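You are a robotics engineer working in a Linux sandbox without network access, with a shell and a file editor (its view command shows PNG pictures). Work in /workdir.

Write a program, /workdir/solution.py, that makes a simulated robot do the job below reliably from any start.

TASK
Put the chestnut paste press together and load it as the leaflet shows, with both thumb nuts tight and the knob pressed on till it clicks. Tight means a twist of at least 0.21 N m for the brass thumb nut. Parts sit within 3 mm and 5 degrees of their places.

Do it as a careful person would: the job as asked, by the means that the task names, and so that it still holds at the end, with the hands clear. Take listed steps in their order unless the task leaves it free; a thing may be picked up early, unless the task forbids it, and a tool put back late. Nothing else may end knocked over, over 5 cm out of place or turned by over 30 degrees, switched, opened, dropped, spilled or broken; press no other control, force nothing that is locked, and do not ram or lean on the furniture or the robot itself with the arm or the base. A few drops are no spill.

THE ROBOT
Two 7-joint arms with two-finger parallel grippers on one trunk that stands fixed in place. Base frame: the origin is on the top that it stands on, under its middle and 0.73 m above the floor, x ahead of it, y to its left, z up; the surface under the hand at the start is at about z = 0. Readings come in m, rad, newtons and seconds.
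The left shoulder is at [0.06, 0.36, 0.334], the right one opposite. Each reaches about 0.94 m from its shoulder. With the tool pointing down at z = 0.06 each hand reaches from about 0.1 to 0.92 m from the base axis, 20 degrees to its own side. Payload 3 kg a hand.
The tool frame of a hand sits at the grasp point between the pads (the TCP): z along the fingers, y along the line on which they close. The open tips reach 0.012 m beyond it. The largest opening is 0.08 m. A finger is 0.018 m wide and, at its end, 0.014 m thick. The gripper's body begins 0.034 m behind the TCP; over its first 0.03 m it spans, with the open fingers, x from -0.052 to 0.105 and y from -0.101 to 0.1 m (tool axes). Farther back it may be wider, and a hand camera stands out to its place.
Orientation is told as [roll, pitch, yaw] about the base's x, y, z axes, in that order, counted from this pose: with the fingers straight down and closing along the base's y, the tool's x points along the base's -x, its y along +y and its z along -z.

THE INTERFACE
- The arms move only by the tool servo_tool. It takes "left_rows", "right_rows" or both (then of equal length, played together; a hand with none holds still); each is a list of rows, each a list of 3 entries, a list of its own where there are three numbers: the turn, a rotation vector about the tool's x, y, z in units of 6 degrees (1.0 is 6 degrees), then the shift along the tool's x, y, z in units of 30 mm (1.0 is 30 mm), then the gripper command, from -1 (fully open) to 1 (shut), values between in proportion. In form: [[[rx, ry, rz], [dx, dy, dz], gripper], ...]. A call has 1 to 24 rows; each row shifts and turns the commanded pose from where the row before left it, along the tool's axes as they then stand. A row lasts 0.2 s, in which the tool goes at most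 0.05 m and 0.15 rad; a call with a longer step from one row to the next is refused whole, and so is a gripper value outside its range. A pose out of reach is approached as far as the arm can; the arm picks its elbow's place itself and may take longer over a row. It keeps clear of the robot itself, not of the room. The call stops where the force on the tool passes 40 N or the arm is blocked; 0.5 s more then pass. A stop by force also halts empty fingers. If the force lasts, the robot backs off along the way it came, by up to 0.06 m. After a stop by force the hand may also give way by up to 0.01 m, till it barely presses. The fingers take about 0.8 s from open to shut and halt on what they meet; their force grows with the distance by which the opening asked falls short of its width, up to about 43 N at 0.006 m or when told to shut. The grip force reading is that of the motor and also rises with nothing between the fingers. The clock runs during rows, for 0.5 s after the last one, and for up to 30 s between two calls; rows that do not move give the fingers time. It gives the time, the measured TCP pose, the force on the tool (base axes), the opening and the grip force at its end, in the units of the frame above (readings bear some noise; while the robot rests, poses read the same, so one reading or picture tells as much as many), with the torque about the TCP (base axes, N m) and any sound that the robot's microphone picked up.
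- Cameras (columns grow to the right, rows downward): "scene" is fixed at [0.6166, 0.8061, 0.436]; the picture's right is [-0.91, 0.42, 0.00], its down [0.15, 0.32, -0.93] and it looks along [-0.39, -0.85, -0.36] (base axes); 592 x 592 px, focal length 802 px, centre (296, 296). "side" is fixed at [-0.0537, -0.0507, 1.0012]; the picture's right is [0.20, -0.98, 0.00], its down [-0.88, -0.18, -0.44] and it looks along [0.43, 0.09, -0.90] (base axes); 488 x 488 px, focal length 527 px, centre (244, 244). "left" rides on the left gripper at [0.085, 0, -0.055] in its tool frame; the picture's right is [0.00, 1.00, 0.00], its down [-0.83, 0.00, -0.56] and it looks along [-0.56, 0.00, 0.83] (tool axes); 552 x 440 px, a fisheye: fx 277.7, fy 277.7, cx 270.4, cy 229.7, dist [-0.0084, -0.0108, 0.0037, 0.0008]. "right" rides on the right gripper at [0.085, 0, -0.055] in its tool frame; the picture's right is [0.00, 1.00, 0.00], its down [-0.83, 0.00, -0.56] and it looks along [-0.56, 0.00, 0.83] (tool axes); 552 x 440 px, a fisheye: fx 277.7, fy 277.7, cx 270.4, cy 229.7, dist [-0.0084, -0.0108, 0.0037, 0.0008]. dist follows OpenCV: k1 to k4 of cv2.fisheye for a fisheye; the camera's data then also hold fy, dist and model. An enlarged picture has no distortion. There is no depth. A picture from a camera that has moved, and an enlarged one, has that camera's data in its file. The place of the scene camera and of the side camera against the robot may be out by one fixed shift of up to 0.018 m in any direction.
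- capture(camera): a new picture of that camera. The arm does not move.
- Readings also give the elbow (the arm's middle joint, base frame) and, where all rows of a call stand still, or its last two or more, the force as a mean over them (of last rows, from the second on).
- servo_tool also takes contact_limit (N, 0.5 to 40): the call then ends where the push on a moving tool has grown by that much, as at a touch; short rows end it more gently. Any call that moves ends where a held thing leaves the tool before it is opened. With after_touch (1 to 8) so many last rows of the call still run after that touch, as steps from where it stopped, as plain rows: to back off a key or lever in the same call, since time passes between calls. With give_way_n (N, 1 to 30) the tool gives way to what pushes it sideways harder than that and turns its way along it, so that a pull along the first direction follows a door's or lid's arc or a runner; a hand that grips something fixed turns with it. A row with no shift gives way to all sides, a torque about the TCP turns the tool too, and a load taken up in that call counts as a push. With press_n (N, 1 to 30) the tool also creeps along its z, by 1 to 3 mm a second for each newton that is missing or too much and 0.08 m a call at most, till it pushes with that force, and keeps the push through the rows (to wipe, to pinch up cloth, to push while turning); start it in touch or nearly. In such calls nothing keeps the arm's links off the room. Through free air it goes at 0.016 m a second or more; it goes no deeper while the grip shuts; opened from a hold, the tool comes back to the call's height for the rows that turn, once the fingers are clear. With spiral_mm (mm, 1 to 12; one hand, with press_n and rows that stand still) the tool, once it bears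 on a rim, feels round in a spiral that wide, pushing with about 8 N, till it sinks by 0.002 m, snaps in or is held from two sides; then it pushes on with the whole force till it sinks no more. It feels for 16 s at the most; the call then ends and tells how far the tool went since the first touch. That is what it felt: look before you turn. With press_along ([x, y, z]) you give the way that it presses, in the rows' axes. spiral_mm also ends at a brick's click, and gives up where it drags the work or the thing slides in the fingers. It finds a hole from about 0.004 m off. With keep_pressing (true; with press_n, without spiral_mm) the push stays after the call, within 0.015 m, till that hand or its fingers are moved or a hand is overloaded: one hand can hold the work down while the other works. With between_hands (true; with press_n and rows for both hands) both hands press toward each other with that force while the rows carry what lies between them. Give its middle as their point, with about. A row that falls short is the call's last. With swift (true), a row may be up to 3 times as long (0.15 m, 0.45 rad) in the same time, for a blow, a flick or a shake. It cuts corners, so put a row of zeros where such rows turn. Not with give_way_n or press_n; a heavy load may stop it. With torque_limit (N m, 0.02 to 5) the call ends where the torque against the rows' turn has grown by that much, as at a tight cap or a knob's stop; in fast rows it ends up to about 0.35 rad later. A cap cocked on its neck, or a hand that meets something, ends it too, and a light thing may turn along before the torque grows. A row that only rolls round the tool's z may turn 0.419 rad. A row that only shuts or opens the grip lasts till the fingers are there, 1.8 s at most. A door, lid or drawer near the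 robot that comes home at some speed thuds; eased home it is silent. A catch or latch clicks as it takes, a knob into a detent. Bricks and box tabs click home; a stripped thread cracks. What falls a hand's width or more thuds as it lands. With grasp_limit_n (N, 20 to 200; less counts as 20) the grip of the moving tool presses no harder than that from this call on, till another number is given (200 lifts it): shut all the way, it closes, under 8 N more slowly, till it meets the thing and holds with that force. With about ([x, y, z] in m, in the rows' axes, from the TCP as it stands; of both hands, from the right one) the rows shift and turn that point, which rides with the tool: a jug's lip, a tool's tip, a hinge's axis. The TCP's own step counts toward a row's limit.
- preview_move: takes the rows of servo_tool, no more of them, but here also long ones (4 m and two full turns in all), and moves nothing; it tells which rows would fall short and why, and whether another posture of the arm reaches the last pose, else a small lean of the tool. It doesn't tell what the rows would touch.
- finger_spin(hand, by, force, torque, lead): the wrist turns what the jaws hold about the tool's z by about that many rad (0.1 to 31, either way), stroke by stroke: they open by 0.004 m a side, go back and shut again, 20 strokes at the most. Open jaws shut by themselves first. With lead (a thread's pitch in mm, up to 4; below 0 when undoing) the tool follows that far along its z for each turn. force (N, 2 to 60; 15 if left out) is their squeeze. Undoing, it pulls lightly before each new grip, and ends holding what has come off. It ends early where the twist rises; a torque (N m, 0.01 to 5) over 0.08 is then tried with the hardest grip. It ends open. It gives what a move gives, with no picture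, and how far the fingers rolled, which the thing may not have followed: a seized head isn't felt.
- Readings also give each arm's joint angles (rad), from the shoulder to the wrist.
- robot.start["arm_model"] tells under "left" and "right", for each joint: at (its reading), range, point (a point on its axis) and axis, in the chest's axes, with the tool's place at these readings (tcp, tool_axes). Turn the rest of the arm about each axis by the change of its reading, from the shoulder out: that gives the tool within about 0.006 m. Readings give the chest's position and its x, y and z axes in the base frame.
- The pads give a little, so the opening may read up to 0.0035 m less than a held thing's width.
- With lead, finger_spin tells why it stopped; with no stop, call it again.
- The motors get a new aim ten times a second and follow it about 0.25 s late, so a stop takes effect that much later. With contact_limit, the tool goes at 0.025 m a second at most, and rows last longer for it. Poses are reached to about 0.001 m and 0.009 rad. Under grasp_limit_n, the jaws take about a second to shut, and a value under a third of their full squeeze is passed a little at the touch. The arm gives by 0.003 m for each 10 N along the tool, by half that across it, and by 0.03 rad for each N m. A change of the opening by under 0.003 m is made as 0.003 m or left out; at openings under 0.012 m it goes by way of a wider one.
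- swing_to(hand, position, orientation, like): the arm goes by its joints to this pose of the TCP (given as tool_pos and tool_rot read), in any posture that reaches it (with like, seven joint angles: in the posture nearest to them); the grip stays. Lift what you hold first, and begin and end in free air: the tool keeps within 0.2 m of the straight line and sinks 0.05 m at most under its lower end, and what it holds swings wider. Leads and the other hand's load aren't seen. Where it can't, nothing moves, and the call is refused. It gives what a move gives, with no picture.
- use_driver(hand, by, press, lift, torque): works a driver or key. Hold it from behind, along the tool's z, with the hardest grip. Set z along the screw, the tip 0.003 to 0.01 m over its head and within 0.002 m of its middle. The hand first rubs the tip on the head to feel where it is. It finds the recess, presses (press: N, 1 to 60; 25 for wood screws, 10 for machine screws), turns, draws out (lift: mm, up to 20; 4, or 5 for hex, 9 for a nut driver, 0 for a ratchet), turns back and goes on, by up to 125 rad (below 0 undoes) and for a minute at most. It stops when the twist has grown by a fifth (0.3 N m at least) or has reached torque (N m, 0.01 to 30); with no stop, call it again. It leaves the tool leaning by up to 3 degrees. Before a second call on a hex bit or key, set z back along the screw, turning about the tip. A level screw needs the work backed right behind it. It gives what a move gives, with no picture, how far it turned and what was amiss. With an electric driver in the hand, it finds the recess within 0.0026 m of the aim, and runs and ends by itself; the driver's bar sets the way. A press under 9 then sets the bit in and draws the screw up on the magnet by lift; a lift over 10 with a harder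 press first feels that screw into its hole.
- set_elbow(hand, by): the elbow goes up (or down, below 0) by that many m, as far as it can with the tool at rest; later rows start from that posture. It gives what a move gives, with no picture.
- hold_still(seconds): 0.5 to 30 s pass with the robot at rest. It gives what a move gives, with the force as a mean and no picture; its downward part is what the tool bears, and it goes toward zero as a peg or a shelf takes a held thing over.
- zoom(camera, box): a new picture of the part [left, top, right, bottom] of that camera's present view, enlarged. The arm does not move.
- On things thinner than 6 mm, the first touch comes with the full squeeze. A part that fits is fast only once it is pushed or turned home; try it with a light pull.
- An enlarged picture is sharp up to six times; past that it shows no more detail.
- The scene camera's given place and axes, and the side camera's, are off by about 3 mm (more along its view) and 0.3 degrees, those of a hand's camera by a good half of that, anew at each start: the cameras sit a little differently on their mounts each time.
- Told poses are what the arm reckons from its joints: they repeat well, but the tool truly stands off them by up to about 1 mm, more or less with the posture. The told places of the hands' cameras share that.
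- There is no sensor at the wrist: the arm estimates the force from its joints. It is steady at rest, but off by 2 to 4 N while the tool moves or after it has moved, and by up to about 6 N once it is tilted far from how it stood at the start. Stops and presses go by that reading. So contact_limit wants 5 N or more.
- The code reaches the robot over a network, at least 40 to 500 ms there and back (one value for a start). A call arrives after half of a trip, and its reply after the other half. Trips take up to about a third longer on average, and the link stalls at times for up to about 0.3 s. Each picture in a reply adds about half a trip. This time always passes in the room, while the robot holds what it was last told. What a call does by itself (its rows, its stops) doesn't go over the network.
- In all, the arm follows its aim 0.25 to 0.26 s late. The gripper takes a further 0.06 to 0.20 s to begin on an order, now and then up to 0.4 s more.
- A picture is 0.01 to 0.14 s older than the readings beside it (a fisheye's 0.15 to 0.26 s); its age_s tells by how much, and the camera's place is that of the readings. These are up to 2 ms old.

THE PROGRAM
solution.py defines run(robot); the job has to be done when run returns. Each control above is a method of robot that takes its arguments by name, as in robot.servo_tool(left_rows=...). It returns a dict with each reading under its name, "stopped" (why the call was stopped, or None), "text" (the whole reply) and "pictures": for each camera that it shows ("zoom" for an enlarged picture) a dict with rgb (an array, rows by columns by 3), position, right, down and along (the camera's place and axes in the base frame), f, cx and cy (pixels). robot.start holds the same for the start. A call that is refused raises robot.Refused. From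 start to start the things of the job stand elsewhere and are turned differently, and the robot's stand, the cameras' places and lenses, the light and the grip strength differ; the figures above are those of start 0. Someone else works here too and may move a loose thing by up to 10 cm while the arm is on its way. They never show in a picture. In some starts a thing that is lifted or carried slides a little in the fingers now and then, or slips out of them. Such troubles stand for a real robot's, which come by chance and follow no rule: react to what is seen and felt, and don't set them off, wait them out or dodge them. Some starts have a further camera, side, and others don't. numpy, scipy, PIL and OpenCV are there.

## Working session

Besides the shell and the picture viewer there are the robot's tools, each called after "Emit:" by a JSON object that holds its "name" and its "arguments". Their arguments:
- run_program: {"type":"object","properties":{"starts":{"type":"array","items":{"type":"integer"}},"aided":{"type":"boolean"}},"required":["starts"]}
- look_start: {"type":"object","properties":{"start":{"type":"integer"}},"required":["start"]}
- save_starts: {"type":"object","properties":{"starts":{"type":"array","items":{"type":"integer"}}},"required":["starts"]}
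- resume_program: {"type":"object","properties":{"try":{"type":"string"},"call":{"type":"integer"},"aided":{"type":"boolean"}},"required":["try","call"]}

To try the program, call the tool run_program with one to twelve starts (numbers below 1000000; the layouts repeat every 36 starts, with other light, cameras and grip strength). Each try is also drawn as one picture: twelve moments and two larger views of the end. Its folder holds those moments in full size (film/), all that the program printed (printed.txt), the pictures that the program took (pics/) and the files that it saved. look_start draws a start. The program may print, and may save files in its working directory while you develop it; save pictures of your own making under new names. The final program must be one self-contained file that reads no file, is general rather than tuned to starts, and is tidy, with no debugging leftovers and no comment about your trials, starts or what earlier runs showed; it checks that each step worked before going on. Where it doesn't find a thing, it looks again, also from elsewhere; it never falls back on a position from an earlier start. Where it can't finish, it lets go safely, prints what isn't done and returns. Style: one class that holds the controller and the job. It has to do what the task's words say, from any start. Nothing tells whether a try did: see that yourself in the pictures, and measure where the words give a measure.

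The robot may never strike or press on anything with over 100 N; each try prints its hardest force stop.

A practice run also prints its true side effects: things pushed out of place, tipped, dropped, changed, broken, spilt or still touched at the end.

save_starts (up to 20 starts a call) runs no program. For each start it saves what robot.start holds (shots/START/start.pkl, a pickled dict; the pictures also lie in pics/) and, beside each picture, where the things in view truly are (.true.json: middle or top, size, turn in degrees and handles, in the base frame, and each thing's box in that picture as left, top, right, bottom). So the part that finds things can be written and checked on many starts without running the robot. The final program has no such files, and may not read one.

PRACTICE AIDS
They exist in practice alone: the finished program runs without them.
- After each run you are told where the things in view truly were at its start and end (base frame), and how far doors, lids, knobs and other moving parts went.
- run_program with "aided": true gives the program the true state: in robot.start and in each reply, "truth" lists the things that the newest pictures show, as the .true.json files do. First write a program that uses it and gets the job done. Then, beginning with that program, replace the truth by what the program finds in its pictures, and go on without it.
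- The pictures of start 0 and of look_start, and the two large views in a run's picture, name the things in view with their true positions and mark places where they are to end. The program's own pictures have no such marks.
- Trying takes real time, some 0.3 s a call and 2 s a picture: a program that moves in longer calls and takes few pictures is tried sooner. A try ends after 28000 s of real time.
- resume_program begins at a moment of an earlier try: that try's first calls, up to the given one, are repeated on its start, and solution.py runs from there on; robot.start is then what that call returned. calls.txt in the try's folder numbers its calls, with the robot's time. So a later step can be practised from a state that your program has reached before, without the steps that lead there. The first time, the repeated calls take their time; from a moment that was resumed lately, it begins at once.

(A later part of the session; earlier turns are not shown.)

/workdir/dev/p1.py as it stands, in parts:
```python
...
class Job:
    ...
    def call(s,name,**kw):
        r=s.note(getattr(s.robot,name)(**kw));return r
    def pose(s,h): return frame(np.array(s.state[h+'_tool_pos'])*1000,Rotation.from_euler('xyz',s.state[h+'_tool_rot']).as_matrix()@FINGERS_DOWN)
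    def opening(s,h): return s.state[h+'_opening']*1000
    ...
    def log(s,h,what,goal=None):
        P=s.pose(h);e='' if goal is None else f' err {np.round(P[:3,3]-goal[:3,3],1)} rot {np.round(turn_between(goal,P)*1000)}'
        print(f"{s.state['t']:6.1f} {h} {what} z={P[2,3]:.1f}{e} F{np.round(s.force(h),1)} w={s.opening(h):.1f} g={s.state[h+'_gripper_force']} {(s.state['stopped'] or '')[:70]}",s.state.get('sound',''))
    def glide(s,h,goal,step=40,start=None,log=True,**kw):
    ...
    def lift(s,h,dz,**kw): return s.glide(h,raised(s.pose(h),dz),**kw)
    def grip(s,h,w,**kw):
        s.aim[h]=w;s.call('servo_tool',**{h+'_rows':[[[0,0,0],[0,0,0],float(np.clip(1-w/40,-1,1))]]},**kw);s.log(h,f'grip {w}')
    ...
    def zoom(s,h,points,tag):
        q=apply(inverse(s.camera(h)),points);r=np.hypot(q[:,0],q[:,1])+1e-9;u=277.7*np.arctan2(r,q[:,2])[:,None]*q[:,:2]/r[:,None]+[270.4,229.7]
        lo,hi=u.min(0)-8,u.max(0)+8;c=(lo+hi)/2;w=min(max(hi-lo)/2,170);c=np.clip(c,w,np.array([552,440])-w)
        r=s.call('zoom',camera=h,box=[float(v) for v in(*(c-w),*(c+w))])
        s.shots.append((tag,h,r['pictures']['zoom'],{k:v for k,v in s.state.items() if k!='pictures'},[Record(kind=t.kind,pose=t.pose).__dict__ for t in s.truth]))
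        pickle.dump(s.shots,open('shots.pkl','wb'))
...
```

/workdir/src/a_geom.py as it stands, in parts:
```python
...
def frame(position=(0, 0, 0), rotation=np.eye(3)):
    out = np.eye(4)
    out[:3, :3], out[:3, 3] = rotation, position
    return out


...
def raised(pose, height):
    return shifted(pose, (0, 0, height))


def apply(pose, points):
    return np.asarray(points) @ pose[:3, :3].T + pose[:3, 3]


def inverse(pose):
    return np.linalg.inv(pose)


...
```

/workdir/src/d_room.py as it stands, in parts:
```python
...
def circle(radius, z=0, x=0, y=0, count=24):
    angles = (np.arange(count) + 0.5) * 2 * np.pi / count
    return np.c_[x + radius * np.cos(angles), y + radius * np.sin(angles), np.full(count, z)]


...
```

View /workdir/pics/a.png

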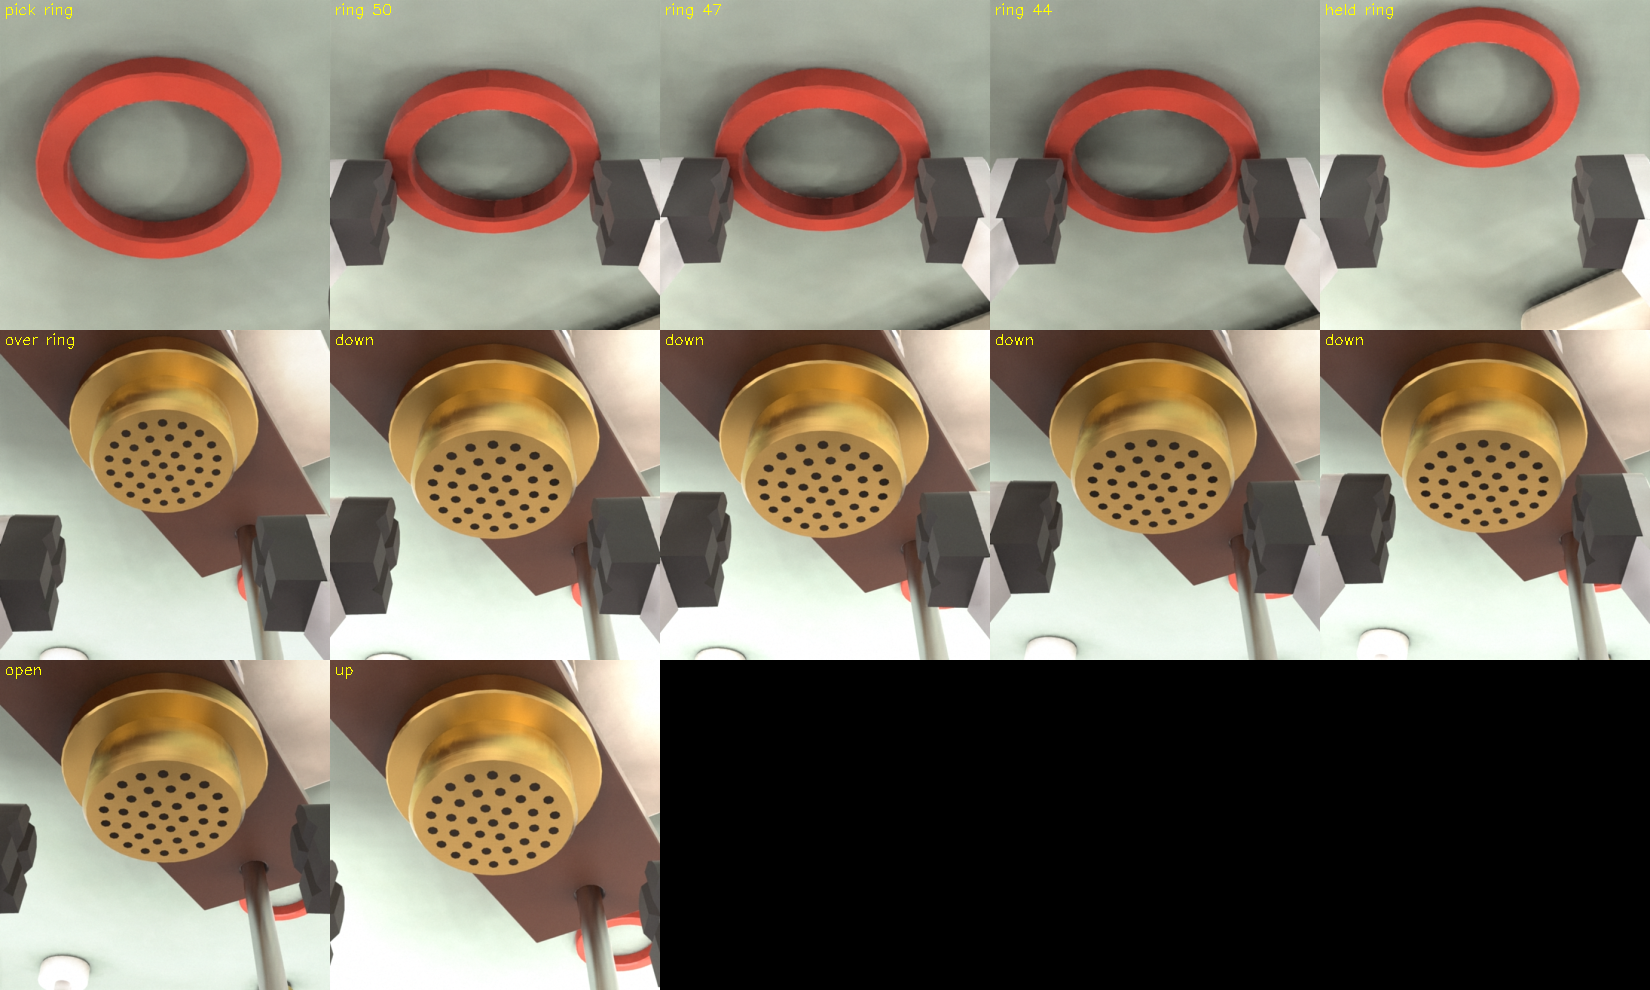

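```bash
cd /workdir; grep -E " 16[6-9]\.[0-9] s| 17[0-3]\.[0-9] s" runs/019_start0/calls.txt; cat > dev/p2.py <<'E'
def run(robot):
    s=Job(robot);h='left';s.call('capture',camera='scene');part=next(t for t in s.truth if t.kind=='ring');T=s.pose(h);T[2,3]=12.8
    def rep(tag):
        s.zoom(h,apply(s.pose(h),np.vstack([circle(36,6),circle(36,30)])),tag);print('   ',tag,np.round(apply(inverse(s.pose(h)),np.array(part.raw['centre'])*1000),1),part.raw['tilt'],part.raw['size'])
    for w in(48,45,41):
        s.grip(h,w);s.aim[h]=s.opening(h);rep(f'grip {w}');s.lift(h,15,step=3);rep('lifted');s.call('hold_still',seconds=10);s.log(h,'wait');rep('10 s')
        s.lift(h,-14,step=2,contact_limit=5);s.grip(h,66);s.lift(h,10);rep('free');T[:2,3]=part.pose[:2,3];s.glide(h,raised(T,8));s.glide(h,T,2,contact_limit=6)
    s.lift(h,20);s.grip(h,20);W=T@frame((0,23.2,0));s.glide(h,raised(W,12));s.glide(h,W,2,contact_limit=6);s.grip(h,0,grasp_limit_n=20);rep('wall');s.lift(h,15,step=3);rep('lifted');s.call('hold_still',seconds=10);s.log(h,'wait');rep('10 s')
E
cat src/a_geom.py src/b_kin.py src/c_parts.py src/d_room.py dev/p1.py dev/p2.py > solution.py; python3 -c "import solution"
```

```text
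90 167.4 s servo_tool
91 167.8 s zoom
92 169.5 s servo_tool
93 171.3 s servo_tool
94 173.2 s servo_tool
```

```bash
cd /workdir && ls && wc -l src/*.py dev/*.py solution.py
```

```text
dev
pics
runs
shots
solution.py
src
start0
   88 src/a_geom.py
   98 src/b_kin.py
   75 src/c_parts.py
  106 src/d_room.py
   75 dev/base.py
   20 dev/e1.py
   14 dev/e2.py
   37 dev/e3.py
   33 dev/e4.py
   36 dev/e5.py
   22 dev/e6.py
   32 dev/kin.py
   18 dev/m1.py
   26 dev/m2.py
   33 dev/m3.py
  101 dev/meas.py
   11 dev/mont.py
  142 dev/p1.py
    8 dev/p2.py
    9 dev/showshots.py
    6 dev/t1.py
   10 dev/t2.py
  517 solution.py
 1517 total
```

```bash
cd /workdir && cat src/a_geom.py src/b_kin.py src/c_parts.py src/d_room.py
```

```text
"""Assembles and loads the chestnut paste press, in the order of its leaflet.

Lengths are in millimetres and angles in radians; a pose is a 4 x 4 matrix in the base frame.
"""
from types import SimpleNamespace as Record

import cv2
import numpy as np
from scipy.spatial.transform import Rotation

DEG = np.pi / 180


# ----------------------------------------------------------------------------------------------
# Poses
# ----------------------------------------------------------------------------------------------

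def spin(axis, angle):
    """Rotation matrices about the x (0), y (1) or z (2) axis."""
    angle = np.asarray(angle, float)
    out = np.zeros(angle.shape + (3, 3))
    i, j = (axis + 1) % 3, (axis + 2) % 3
    out[..., axis, axis] = 1
    out[..., i, i] = out[..., j, j] = np.cos(angle)
    out[..., j, i] = np.sin(angle)
    out[..., i, j] = -np.sin(angle)
    return out


def frame(position=(0, 0, 0), rotation=np.eye(3)):
    out = np.eye(4)
    out[:3, :3], out[:3, 3] = rotation, position
    return out


def upright(position, yaw=0.0):
    return frame(position, spin(2, yaw))


def shifted(pose, shift):
    return frame(pose[:3, 3] + shift, pose[:3, :3])


def raised(pose, height):
    return shifted(pose, (0, 0, height))


def apply(pose, points):
    return np.asarray(points) @ pose[:3, :3].T + pose[:3, 3]


def inverse(pose):
    return np.linalg.inv(pose)


def yaw_of(pose):
    return np.arctan2(pose[1, 0] - pose[0, 1], pose[0, 0] + pose[1, 1])


def lean_of(pose):
    return np.arccos(np.clip(pose[2, 2], -1, 1))


def turn_between(start, goal):
    """The rotation vector from one pose to another, in the first one's axes."""
    return Rotation.from_matrix(start[:3, :3].T @ goal[:3, :3]).as_rotvec()


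def turned(vector):
    return Rotation.from_rotvec(vector).as_matrix()


def norm(vectors):
    return np.linalg.norm(vectors, axis=-1)


def unit(vectors):
    return vectors / (norm(vectors)[..., None] + 1e-12)


FINGERS_DOWN = np.diag([-1.0, 1.0, -1.0])


def tool_axes(yaw, tilt=0.0):
    """The tool turned about the vertical and tilted about the line on which its jaws close."""
    return spin(2, yaw) @ spin(1, tilt) @ FINGERS_DOWN


# ----------------------------------------------------------------------------------------------
# The robot's arms and hands
# ----------------------------------------------------------------------------------------------

SIDES = {"left": -1, "right": 1}
JOINT_LOW = np.array([-2.862, -1.728, -2.862, 0.105, -2.862, -0.576, -3.648])
JOINT_HIGH = np.array([2.862, 1.728, 2.862, 3.037, 2.862, 3.124, 2.077])
UPPER_ARM, FOREARM, HAND_LINK = np.array([[82.5, 0, 316], [-82.5, 0, 384], [-88, 0, 207]])
PARKED = np.array([-1.0, -0.5, 0, 2.3, 0, 1.34, 0])
PARKED_BACK = np.array([-2.1, -0.2, 0, 2.2, 0, 1.6, 0])
FINGER_TIP = 12

# The hand without its fingers, as boxes in the tool frame: (x from, to, y from, to, z from, to).
HAND_BOXES = [(-22, 22, -101, 101, -50, -33), (-31, 31, -101, 101, -105, -50),
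              (-52, -27, -16, 16, -86, -44), (66, 105, -14, 14, -74, -35),
              (25, 85, -13, 13, -102, -60), (-44, 44, -22, 22, -190, -103),
              (-35, 35, -92, 50, -190, -103)]


def shoulder(hand):
    return np.array([60.0, -360.0 * SIDES[hand], 334.0])


def forward(hand, joints):
    """The tool's pose and the places of the elbow and the wrist."""
    side = SIDES[hand]
    upper = spin(2, side * joints[0]) @ spin(1, joints[1]) @ spin(2, side * joints[2])
    lower = upper @ spin(1, joints[3])
    last = lower @ spin(2, side * joints[4]) @ spin(1, joints[5])
    elbow = shoulder(hand) + upper @ UPPER_ARM
    wrist = elbow + lower @ FOREARM
    return frame(wrist + last @ HAND_LINK, last @ spin(2, side * joints[6])), elbow, wrist


def postures(hand, pose):
    """All joint angles that reach a pose, for a fine sweep of the last joint."""
    side = SIDES[hand]
    q7 = np.linspace(JOINT_LOW[6], JOINT_HIGH[6], 500)
    last = pose[:3, :3] @ spin(2, -side * q7)
    reach = pose[:3, 3] - last @ HAND_LINK - shoulder(hand)
    local = np.einsum("nij,ni->nj", last, reach)
    a, b = norm(UPPER_ARM), norm(FOREARM)
    crook = np.arctan2(UPPER_ARM[0], UPPER_ARM[2]) - np.arctan2(FOREARM[0], FOREARM[2])
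    with np.errstate(invalid="ignore"):
        q4 = np.arccos((norm(reach) ** 2 - a * a - b * b) / (2 * a * b)) + crook
        span = spin(1, -q4) @ UPPER_ARM + FOREARM
        spread = np.arccos(span[:, 2] / np.hypot(local[:, 0], local[:, 2]))
    found = []
    for q6 in np.arctan2(-local[:, 0], local[:, 2]) + np.array([spread, -spread]):
        fifth = last @ spin(1, -q6)
        seen = np.einsum("nij,ni->nj", fifth, reach) * span[:, :1]
        q5 = -np.arctan2(seen[:, 1], seen[:, 0])
        upper = fifth @ spin(2, -q5) @ spin(1, -q4)
        for k in (1, -1):
            found.append(np.c_[side * np.arctan2(k * upper[:, 1, 2], k * upper[:, 0, 2]),
                               k * np.arccos(np.clip(upper[:, 2, 2], -1, 1)),
                               side * np.arctan2(k * upper[:, 2, 1], -k * upper[:, 2, 0]), q4,
                               side * q5, (q6 - JOINT_LOW[5]) % (2 * np.pi) + JOINT_LOW[5], q7])
    found = np.vstack(found)
    return found[((found > JOINT_LOW + 0.03) & (found < JOINT_HIGH - 0.03)).all(1)]


def easiest_posture(hand, pose, near=None):
    """The least strained joint angles for a pose, and their strain (infinite if there are none)."""
    found = postures(hand, pose)
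    found = found[(abs(found[:, 2]) < 1.2) & (abs(found[:, 4]) < 1.6) & (found[:, 3] > 0.65)]
    if near is not None:
        found = found[abs(found - near).max(1) < 1.2]
    if not len(found):
        return None, np.inf
    room = np.minimum(found - JOINT_LOW, JOINT_HIGH - found)
    strain = (3 * np.exp(-room / 0.15).sum(1) + 2 * found[:, 2] ** 2 + 0.5 * found[:, 4] ** 2
              + 3 * np.exp((0.65 - found[:, 3]) / 0.15))
    return found[strain.argmin()], strain.min()


def box_skin(box, spacing=6):
    """Points on the surface of a box."""
    ticks = [np.linspace(low, high, int((high - low) / spacing) + 2)
             for low, high in zip(box[::2], box[1::2])]
    grid = np.stack(np.meshgrid(*ticks), -1).reshape(-1, 3)
    return grid[((grid == box[::2]) | (grid == box[1::2])).any(1)]


def finger_boxes(opening):
    gap = opening / 2
    one = [(-9, 9, gap, gap + 14, -6, FINGER_TIP), (-11, 11, gap + 2, gap + 20, -16, -6),
           (-11, 11, gap + 2, gap + 26, -34, -16)]
    return one + [(x0, x1, -y1, -y0, z0, z1) for x0, x1, y0, y1, z0, z1 in one]


HAND_SKIN = np.vstack([box_skin(box) for box in HAND_BOXES])


def hand_skin(opening):
    return np.vstack([HAND_SKIN] + [box_skin(box, 4) for box in finger_boxes(opening)])


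# ----------------------------------------------------------------------------------------------
# The parts of the press
# ----------------------------------------------------------------------------------------------

POST = 62
POST_TOP = 178


def shape(*lathes, slab=None, holes=()):
    """Turned bodies (x, outline as (radius, z) corners) and a slab with round holes (x, radius).

    A slab is (half length, half width, corner radius, thickness).
    """
    return Record(lathes=lathes, slab=slab, holes=holes,
                  height=max([z for _, outline in lathes for _, z in outline] + [slab[3] if slab else 0]),
                  radius=np.hypot(*slab[:2]) if slab else max(r for r, _ in lathes[0][1]))


def turned_part(*outline):
    return shape((0, outline))


POST_OUTLINE = ((0, 15), (8, 15), (8, 59.4), (7.4, 60), (4, 60), (4, 176.8), (2.8, 178), (0, 178))
SHAPES = {
    "base": shape((-POST, POST_OUTLINE), (POST, POST_OUTLINE),
                  (0, ((23.8, 15), (27.3, 15), (27.3, 19), (23.8, 19))), slab=(95, 55, 12, 15)),
    "cup": turned_part((0, 0), (22.2, 0), (22.2, 6.4), (27, 21), (25.9, 21), (18.3, 2.4), (0, 2.4)),
    "shelf": shape(slab=(78, 28, 0, 8), holes=((-POST, 4.8), (0, 18.6), (POST, 4.8))),
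    "die": turned_part((0, 0), (17.5, 0), (17.5, 8.5), (27, 8.5), (27, 15.5), (26.5, 16), (19.5, 16),
                       (19.5, 27.3), (18.2, 30), (0, 30)),
    "ring": turned_part((20.1, 0), (27, 0), (27, 6.4), (26.4, 7), (20.9, 7), (20.1, 6.2)),
    "barrel": turned_part((20.1, 0), (24.6, 0), (24.6, 50), (20.1, 50)),
    "paste": turned_part((0, 0), (18.4, 0), (18.4, 35), (0, 35)),
    "piston": turned_part((0, 0), (19.3, 0), (19.3, 11.2), (18.5, 12), (6, 12), (6, 75.5), (4, 75.5),
                          (4, 84), (3, 85), (0, 85)),
    "sleeve": turned_part((4.6, 0), (9, 0), (9, 81.4), (8.4, 82), (5.4, 82), (4.6, 81.2)),
    "bar": shape(slab=(78, 17, 0, 10), holes=((-POST, 4.8), (0, 10.6), (POST, 4.8))),
    "bush": turned_part((6.6, 0), (9.8, 0), (9.8, 10), (15, 10), (15, 17.4), (14.4, 18), (7.2, 18),
                        (6.6, 17.4)),
    "nut": turned_part((4.4, 0), (7.9, 0), (7.9, 4.3), (14, 4.3), (14, 13.4), (13.4, 14), (5.2, 14),
                       (4.4, 13.2)),
    "knob": turned_part((0, 0), (12.7, 0), (12.7, 12), (19, 12), (19, 21), (0, 25)),
}


def step(kind, seat, entry, width, tip, at=0, spots=((0, 0),), short=0):
    """One step of the leaflet.

    The part ends with its underside at the height seat, at the distance at along the line of
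    the posts; its underside meets what guides it at the height entry. It is gripped across width
    at one of the spots, with the finger tips tip above its underside, and is let go short of
    its seat where the hand cannot follow it all the way.
    """
    return Record(kind=kind, seat=seat, entry=entry, width=width, tip=tip, at=at, spots=spots,
                  short=short)


LEAFLET = [
    step("cup", 18, 22, 54, 10),
    step("shelf", 62, POST_TOP, 11.7, 1.5, spots=((0, -22.15), (0, 22.15))),
    step("die", 62, 70, 39, 19),
    step("ring", 78, 92, 54, 1.5),
    step("barrel", 85, 92, 49.2, 33),
    step("paste", 92, 135, 36.8, 25, short=20),
    step("piston", 127, 135, 12, 57),
    step("sleeve", 70, POST_TOP, 18, 71, at=-POST),
    step("sleeve", 70, POST_TOP, 18, 71, at=POST),
    step("bar", 152, POST_TOP, 34, 2, spots=((-42, 0), (42, 0))),
    step("bush", 152, 212, 30, 12.5, short=5),
    step("nut", 162, POST_TOP, 28, 8, at=-POST),
    step("nut", 162, POST_TOP, 28, 8, at=POST),
    step("knob", 203, 212, 38, 10),
]


# ----------------------------------------------------------------------------------------------
# The room as a map of heights
# ----------------------------------------------------------------------------------------------

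CELL = 2
MAP_CORNER = np.array([-300, -1000])
MAP_SIZE = (650, 1000)
MARGINS = (0, 2, 4, 6, 10, 14, 20, 30, 64)


def cell_of(points):
    index = ((points[..., :2] - MAP_CORNER) // CELL).astype(int)
    return np.clip(index[..., 0], 0, MAP_SIZE[0] - 1), np.clip(index[..., 1], 0, MAP_SIZE[1] - 1)


def stamp(heights, outline, top):
    """Raises the map to top within the convex hull of some points."""
    corners = np.round(((outline[:, :2] - MAP_CORNER) / CELL - 0.5)[:, ::-1] * 16).astype(np.int32)
    patch = cv2.fillConvexPoly(np.zeros(MAP_SIZE, np.uint8), cv2.convexHull(corners), 1, shift=4)
    np.maximum(heights, top, out=heights, where=patch > 0)


def circle(radius, z=0, x=0, y=0, count=24):
    angles = (np.arange(count) + 0.5) * 2 * np.pi / count
    return np.c_[x + radius * np.cos(angles), y + radius * np.sin(angles), np.full(count, z)]


def stamp_part(heights, kind, pose, holes=True):
    form = SHAPES[kind]
    if form.slab:
        a, b, _, top = form.slab
        corners = apply(pose, [(x, y, top) for x in (-a, a) for y in (-b, b)])
        stamp(heights, corners, corners[:, 2].max())
    for x, outline in form.lathes:
        for radius, z in outline:
            rim = apply(pose, circle(radius, z, x))
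            stamp(heights, rim, rim[:, 2].max())


def robot_heights():
    """The robot's feet and the leaning pole between them, with the room that the arms leave."""
    heights = np.zeros(MAP_SIZE, np.float32)
    stamp(heights, circle(65), 65)
    stamp(heights, np.array([(x, y) for x in (-100, 80) for y in (-38, 38)]), 120)
    for z in range(100, 700, 25):
        stamp(heights, np.vstack([circle(36, 0, 5 - z / 5), circle(36, 0, -200)]), z + 25)
    for hand in SIDES:
        x, y, _ = shoulder(hand)
        stamp(heights, np.vstack([circle(88, 0, x, y), circle(100, 0, x - 70, y)]), 140)
        stamp(heights, circle(80, 0, x, y), 400)
    return heights


def stamp_shoulder(heights, hand, joints):
    """The housing and the upper arm of an arm that stands idle."""
    x, y, _ = shoulder(hand)
    dx, dy, _ = spin(2, SIDES[hand] * joints[0]) @ (0, 62, 0)
    stamp(heights, np.vstack([circle(82, 0, x + dx, y + dy), circle(82, 0, x - dx, y - dy)]), 420)
    stamp(heights, circle(95, 0, x, y), 700)


def widened(heights):
    """The map grown sideways by each of the margins."""
    maps = [heights]
    for more in np.diff(MARGINS) // CELL:
        disc = cv2.getStructuringElement(cv2.MORPH_ELLIPSE, (2 * more + 1,) * 2)
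        maps.append(cv2.dilate(maps[-1], disc))
    return np.array(maps)


def clearance(maps, points):
    """The widest of the margins that the points keep from everything; -1 if they touch."""
    i, j = cell_of(points)
    kept = int((maps[:-1, i, j] < points[:, 2]).all(1).sum())
    return MARGINS[kept - 1] if kept else -1


def arm_is_clear(maps, hand, joints):
    """Whether wrist and forearm pass over everything but the arm's own foot."""
    pose, elbow, wrist = forward(hand, joints)
    points = np.vstack([np.linspace(elbow, wrist, 9), apply(pose, [(0, 0, -207)])])
    points = points[norm(points[:, :2] - shoulder(hand)[:2]) > 145]
    return bool((maps[-1][cell_of(points)] < points[:, 2] - 62).all())


def route(maps, hand, start, goal, skin, splits=4):
    """Postures to swing through, so that each leg is nearly straight and clear of the room."""
    line = np.linspace(start, goal, 13)
    poses = [forward(hand, joints)[0] for joints in line]
    path = np.array([pose[:3, 3] for pose in poses])
    stray = norm(path - np.linspace(path[0], path[-1], len(path))).max()
    rooms = [clearance(maps, apply(pose, skin)) for pose in poses]
    if not splits or (stray < 150 and path[:, 2].min() > min(path[0, 2], path[-1, 2]) - 30
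                      and min(rooms) >= min(rooms[0], rooms[-1], 30)):
        return [goal]
    way = (path[0] + path[-1]) / 2 - shoulder(hand)
    way[0] = min(way[0], 420)
    if norm(way[:2]) < 380:
        way[:2] = 380 * unit(path[6, :2] - shoulder(hand)[:2])
    way[2] = max(way[2], 0) + 10
    middle, _ = easiest_posture(hand, frame(shoulder(hand) + way, poses[6][:3, :3]), line[6])
    middle = line[6] if middle is None else middle
    return (route(maps, hand, start, middle, skin, splits - 1)
            + route(maps, hand, middle, goal, skin, splits - 1))
```

```bash
cd /workdir && cat dev/p1.py dev/p2.py
```

```text
NAMES={'press base':'base','catch cup':'cup','barrel shelf':'shelf','perforated die':'die','red seal ring':'ring','clear barrel':'barrel','chestnut paste roll':'paste','piston':'piston','long sleeve':'sleeve','top bar':'bar','guide bush':'bush','brass thumb nut':'nut','round knob':'knob'}
import pickle,time
def tpose(t):
    k=NAMES[t['name']];c=np.array(t['centre'])*1000
    return upright((c[0],c[1],(c[2]-SHAPES[k].height/2+t['foot_top_z'][0]*1000)/2),t['yaw']*DEG)
class Job:
    def __init__(s,robot):
        s.robot=robot;s.state={};s.aim={h:None for h in SIDES};s.truth=[];s.shots=[];s.leaf=None
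        s.note(robot.start)
        for h in SIDES:s.aim[h]=s.opening(h)
    def note(s,r):
        if 'left_tool_pos' in r:s.state=r
        for t in r.get('truth') or []:
            if t['name'] in NAMES:
                k=NAMES[t['name']];p=tpose(t)
                same=[u for u in s.truth if u.kind==k]
                if k in('nut','sleeve'):
                    same=sorted(same,key=lambda u:norm(u.pose[:3,3]-p[:3,3]))
                    if len(same)<2 and (not same or norm(same[0].pose[:3,3]-p[:3,3])>20):same=[]
                if same:same[0].pose=p;same[0].raw=t
                else:s.truth.append(Record(kind=k,pose=p,raw=t))
            if t['name']=='press leaflet':s.leaf=t
        return r
    def call(s,name,**kw):
        r=s.note(getattr(s.robot,name)(**kw));return r
    def pose(s,h): return frame(np.array(s.state[h+'_tool_pos'])*1000,Rotation.from_euler('xyz',s.state[h+'_tool_rot']).as_matrix()@FINGERS_DOWN)
    def opening(s,h): return s.state[h+'_opening']*1000
    def force(s,h): return np.array(s.state[h+'_contact_force'])
    def joints(s,h): return np.array(s.state[h+'_joint angles'])
    def log(s,h,what,goal=None):
        P=s.pose(h);e='' if goal is None else f' err {np.round(P[:3,3]-goal[:3,3],1)} rot {np.round(turn_between(goal,P)*1000)}'
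        print(f"{s.state['t']:6.1f} {h} {what} z={P[2,3]:.1f}{e} F{np.round(s.force(h),1)} w={s.opening(h):.1f} g={s.state[h+'_gripper_force']} {(s.state['stopped'] or '')[:70]}",s.state.get('sound',''))
    def glide(s,h,goal,step=40,start=None,log=True,**kw):
        start=s.pose(h) if start is None else start
        turn=turn_between(start,goal);way=goal[:3,3]-start[:3,3]
        n=int(np.ceil(max(norm(way)/step,norm(turn)/.14,1e-6)));g=float(np.clip(1-s.aim[h]/40,-1,1))
        rows=[[list(turn/n/(6*DEG)),list(way@start[:3,:3]@turned(turn*i/n)/n/30),g] for i in range(n)]
        for i in range(0,n,24):
            r=s.call('servo_tool',**{h+'_rows':rows[i:i+24]},**kw)
            if r['stopped']:break
        if log:s.log(h,'glide',goal)
        return r['stopped']
    def lift(s,h,dz,**kw): return s.glide(h,raised(s.pose(h),dz),**kw)
    def grip(s,h,w,**kw):
        s.aim[h]=w;s.call('servo_tool',**{h+'_rows':[[[0,0,0],[0,0,0],float(np.clip(1-w/40,-1,1))]]},**kw);s.log(h,f'grip {w}')
    def swing(s,h,q):
        for k in route(s.maps(None,h),h,s.joints(h),q,HAND_SKIN[::3]):s.swing1(h,k)
    def swing1(s,h,q):
        P=forward(h,q)[0]
        s.call('swing_to',hand=h,position=list(P[:3,3]/1000),orientation=list(Rotation.from_matrix(P[:3,:3]@FINGERS_DOWN).as_euler('xyz')),like=list(q));s.log(h,f'swing dq {abs(s.joints(h)-q).max():.2f}',P)
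    def camera(s,h):
        a=34.2*DEG;return s.pose(h)@frame((85,0,-55),np.array([[0,1,0],[-np.cos(a),0,-np.sin(a)],[-np.sin(a),0,np.cos(a)]]).T)
    def zoom(s,h,points,tag):
        q=apply(inverse(s.camera(h)),points);r=np.hypot(q[:,0],q[:,1])+1e-9;u=277.7*np.arctan2(r,q[:,2])[:,None]*q[:,:2]/r[:,None]+[270.4,229.7]
        lo,hi=u.min(0)-8,u.max(0)+8;c=(lo+hi)/2;w=min(max(hi-lo)/2,170);c=np.clip(c,w,np.array([552,440])-w)
        r=s.call('zoom',camera=h,box=[float(v) for v in(*(c-w),*(c+w))])
        s.shots.append((tag,h,r['pictures']['zoom'],{k:v for k,v in s.state.items() if k!='pictures'},[Record(kind=t.kind,pose=t.pose).__dict__ for t in s.truth]))
        pickle.dump(s.shots,open('shots.pkl','wb'))
    def maps(s,skip,h):
        H=robot_heights();stamp_shoulder(H,'left' if h=='right' else 'right',PARKED_BACK)
        for t in s.truth:
            if t is not skip:stamp_part(H,t.kind,t.pose)
        stamp(H,np.array([(x,y) for x in(680,990) for y in(-990,990)]),2000)
        if s.leaf:
            c=np.array(s.leaf['centre'])*1000;x0=c[0]-96
            for k in range(0,170,5):stamp(H,np.array([(x,c[1]+y) for x in(x0+k-8,900) for y in(-215,215)]),8+k*1.6)
        return widened(H)
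    def rate(s,maps,h,T,skin,crest):
        c=clearance(maps,apply(T,skin))
        if c<2:return None
        q,strain=easiest_posture(h,T)
        if q is None or not arm_is_clear(maps,h,q):return None
        for z in np.linspace(T[2,3],max(crest,T[2,3]+30),4)[1:]:
            q,more=easiest_posture(h,raised(T,z-T[2,3]),q);strain=max(strain,more)
            if q is None:return None
        return Record(cost=strain+20/c,tool=T,joints=q,clear=c,strain=strain)
    def plan(s,part,st,goal):
        M={h:s.maps(part,h) for h in SIDES};best=None;form=SHAPES[st.kind];wide=hand_skin(min(st.width+12,80));narrow=hand_skin(st.width+8);crest=280+st.tip
        for tilt in np.array([0] if st.kind=='nut' else[0,12,-12,24,-24,36,-36])*DEG:
            if best and best.cost<abs(tilt)*12+1.4:break
            for h in SIDES:
                maps=M[h]
                for spot in st.spots:
                    def G(yaw):
                        R=tool_axes(yaw,tilt);return frame(np.r_[spot,st.tip+6*np.cos(tilt)+9*abs(np.sin(tilt))]-6*R[:,2],R)
                    for yaws in([[0],[np.pi]] if form.slab else[np.arange(0,360,10)*DEG]):
                        a=[s.rate(maps,h,part.pose@G(y),wide,crest) for y in yaws];a=[(r,y) for r,y in zip(a,yaws) if r]
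                        if not a:continue
                        a,ya=min(a,key=lambda r:r[0].cost)
                        goals=[goal,goal@upright((0,0,0),np.pi)] if form.slab else[goal@upright((0,0,0),y-ya) for y in yaws]
                        b=[(s.rate(maps,h,raised(g,st.short)@G(ya),narrow,crest),g) for g in goals];b=[r for r in b if r[0]]
                        if not b:continue
                        b,g=min(b,key=lambda r:r[0].cost);cost=a.cost+b.cost+abs(tilt)*12
                        if not best or cost<best.cost:best=Record(cost=cost,hand=h,pick=a,put=b,goal=g,grasp=G(ya),tilt=tilt)
        return best
    def base(s): return next(t for t in s.truth if t.kind=='base')
    def ready(s):
        for h in SIDES:
            P=s.pose(h);s.glide(h,frame((min(P[0,3],600),P[1,3],400),P[:3,:3]));s.swing(h,PARKED)
    def fetch(s,st):
        s.call('capture',camera='scene')
        part=next(t for t in s.truth if t.kind==st.kind and (t.pose[2,3]<30 and norm(t.pose[:2,3]-s.base().pose[:2,3])>40));B=s.base().pose;B[2,3]=0
        goal=B@frame((st.at,0,st.seat));t0=time.time();p=s.plan(part,st,goal);h=p.hand
        print('=====',st.kind,h,'tilt',round(p.tilt/DEG),'clear',p.pick.clear,p.put.clear,'strain',round(p.pick.strain,1),round(p.put.strain,1),'yaw rel',round((yaw_of(p.put.tool@frame(rotation=FINGERS_DOWN))-yaw_of(B))/DEG),'plan s',round(time.time()-t0,1))
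        for o in SIDES:
            q=PARKED_BACK if min(norm(T[:2,3]-shoulder(o)[:2]) for T in(p.pick.tool,p.put.tool))<340 else PARKED
            if o!=h and abs(s.joints(o)-q).max()>.3:s.swing(o,q)
        s.grip(h,min(st.width+12,80));s.swing(h,p.pick.joints);form=SHAPES[st.kind]
        pts=lambda T:apply(T,np.vstack([circle(form.radius+4,0),circle(form.radius+4,form.height)]))
        s.glide(h,raised(p.pick.tool,form.height-st.tip+25));s.zoom(h,pts(part.pose),'pick '+st.kind)
        T=part.pose@p.grasp if form.slab else shifted(p.pick.tool,part.pose[:3,3]-(p.pick.tool@inverse(p.grasp))[:3,3])
        s.glide(h,raised(T,6),10);s.glide(h,T,2,contact_limit=8)
        if st.kind=='ring':s.grip(h,51)
        elif st.kind=='paste':s.grip(h,33.5)
        else:s.grip(h,0,grasp_limit_n=20 if st.kind in('cup','barrel') else 200)
        p.grasp=inverse(T@inverse(p.grasp))@s.pose(h);p.grasp[:3,3]-=p.grasp[:3,1]*(inverse(T)@s.pose(h))[1,3]
        s.lift(h,30,step=8);s.zoom(h,pts(s.pose(h)@inverse(p.grasp)),'held '+st.kind)
        print('   truth-held',np.round(part.pose[:3,3]-(s.pose(h)@inverse(p.grasp))[:3,3],1),part.raw['tilt'])
        s.glide(h,forward(h,p.pick.joints)[0]);s.swing(h,p.put.joints)
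        over=raised(p.goal,st.entry-st.seat);top=max(st.entry,210 if st.kind=='bar' else 0)-st.entry
        s.glide(h,raised(over,top+25)@p.grasp,30);s.glide(h,raised(over,14)@p.grasp,5)
        s.zoom(h,np.vstack([pts(raised(over,14)),pts(raised(over,-form.height))]),'over '+st.kind)
        print('   truth-held',np.round(part.pose[:3,3]-(s.pose(h)@inverse(p.grasp))[:3,3],1),part.raw['tilt'])
        for dz in(8,4,1.5):s.glide(h,raised(over,dz)@p.grasp,3)
        p.part=part;p.pts=pts
        return p
    def finish(s,st,p):
        h=p.hand;s.grip(h,st.width+8);s.lift(h,SHAPES[st.kind].height-st.tip+12,step=5);s.zoom(h,p.pts(p.goal),'done '+st.kind)
        print('   final',np.round(apply(inverse(s.base().pose),p.part.pose[:3,3]),1),p.part.raw)
        s.glide(h,forward(h,p.put.joints)[0])
    def put(s,st):
        p=s.fetch(st);h=p.hand;T=raised(p.goal,st.short)@p.grasp
        left=s.pose(h)[2,3]-T[2,3]
        stop=s.lift(h,-min(6,left-1),step=1.5,contact_limit=8)
        left=s.pose(h)[2,3]-T[2,3]
        if not stop and left>5:stop=s.lift(h,4-left,step=5,contact_limit=10)
        if not stop:stop=s.lift(h,T[2,3]-s.pose(h)[2,3]-(0 if st.short or st.kind in('piston','ring') else 2),step=1,contact_limit=6)
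        s.log(h,'seat',T)
        s.finish(st,p)
def run(robot):
    s=Job(robot);s.ready()
    for st in LEAFLET[:11]:s.put(st)
def run(robot):
    s=Job(robot);h='left';s.call('capture',camera='scene');part=next(t for t in s.truth if t.kind=='ring');T=s.pose(h);T[2,3]=12.8
    def rep(tag):
        s.zoom(h,apply(s.pose(h),np.vstack([circle(36,6),circle(36,30)])),tag);print('   ',tag,np.round(apply(inverse(s.pose(h)),np.array(part.raw['centre'])*1000),1),part.raw['tilt'],part.raw['size'])
    for w in(48,45,41):
        s.grip(h,w);s.aim[h]=s.opening(h);rep(f'grip {w}');s.lift(h,15,step=3);rep('lifted');s.call('hold_still',seconds=10);s.log(h,'wait');rep('10 s')
        s.lift(h,-14,step=2,contact_limit=5);s.grip(h,66);s.lift(h,10);rep('free');T[:2,3]=part.pose[:2,3];s.glide(h,raised(T,8));s.glide(h,T,2,contact_limit=6)
    s.lift(h,20);s.grip(h,20);W=T@frame((0,23.2,0));s.glide(h,raised(W,12));s.glide(h,W,2,contact_limit=6);s.grip(h,0,grasp_limit_n=20);rep('wall');s.lift(h,15,step=3);rep('lifted');s.call('hold_still',seconds=10);s.log(h,'wait');rep('10 s')
```

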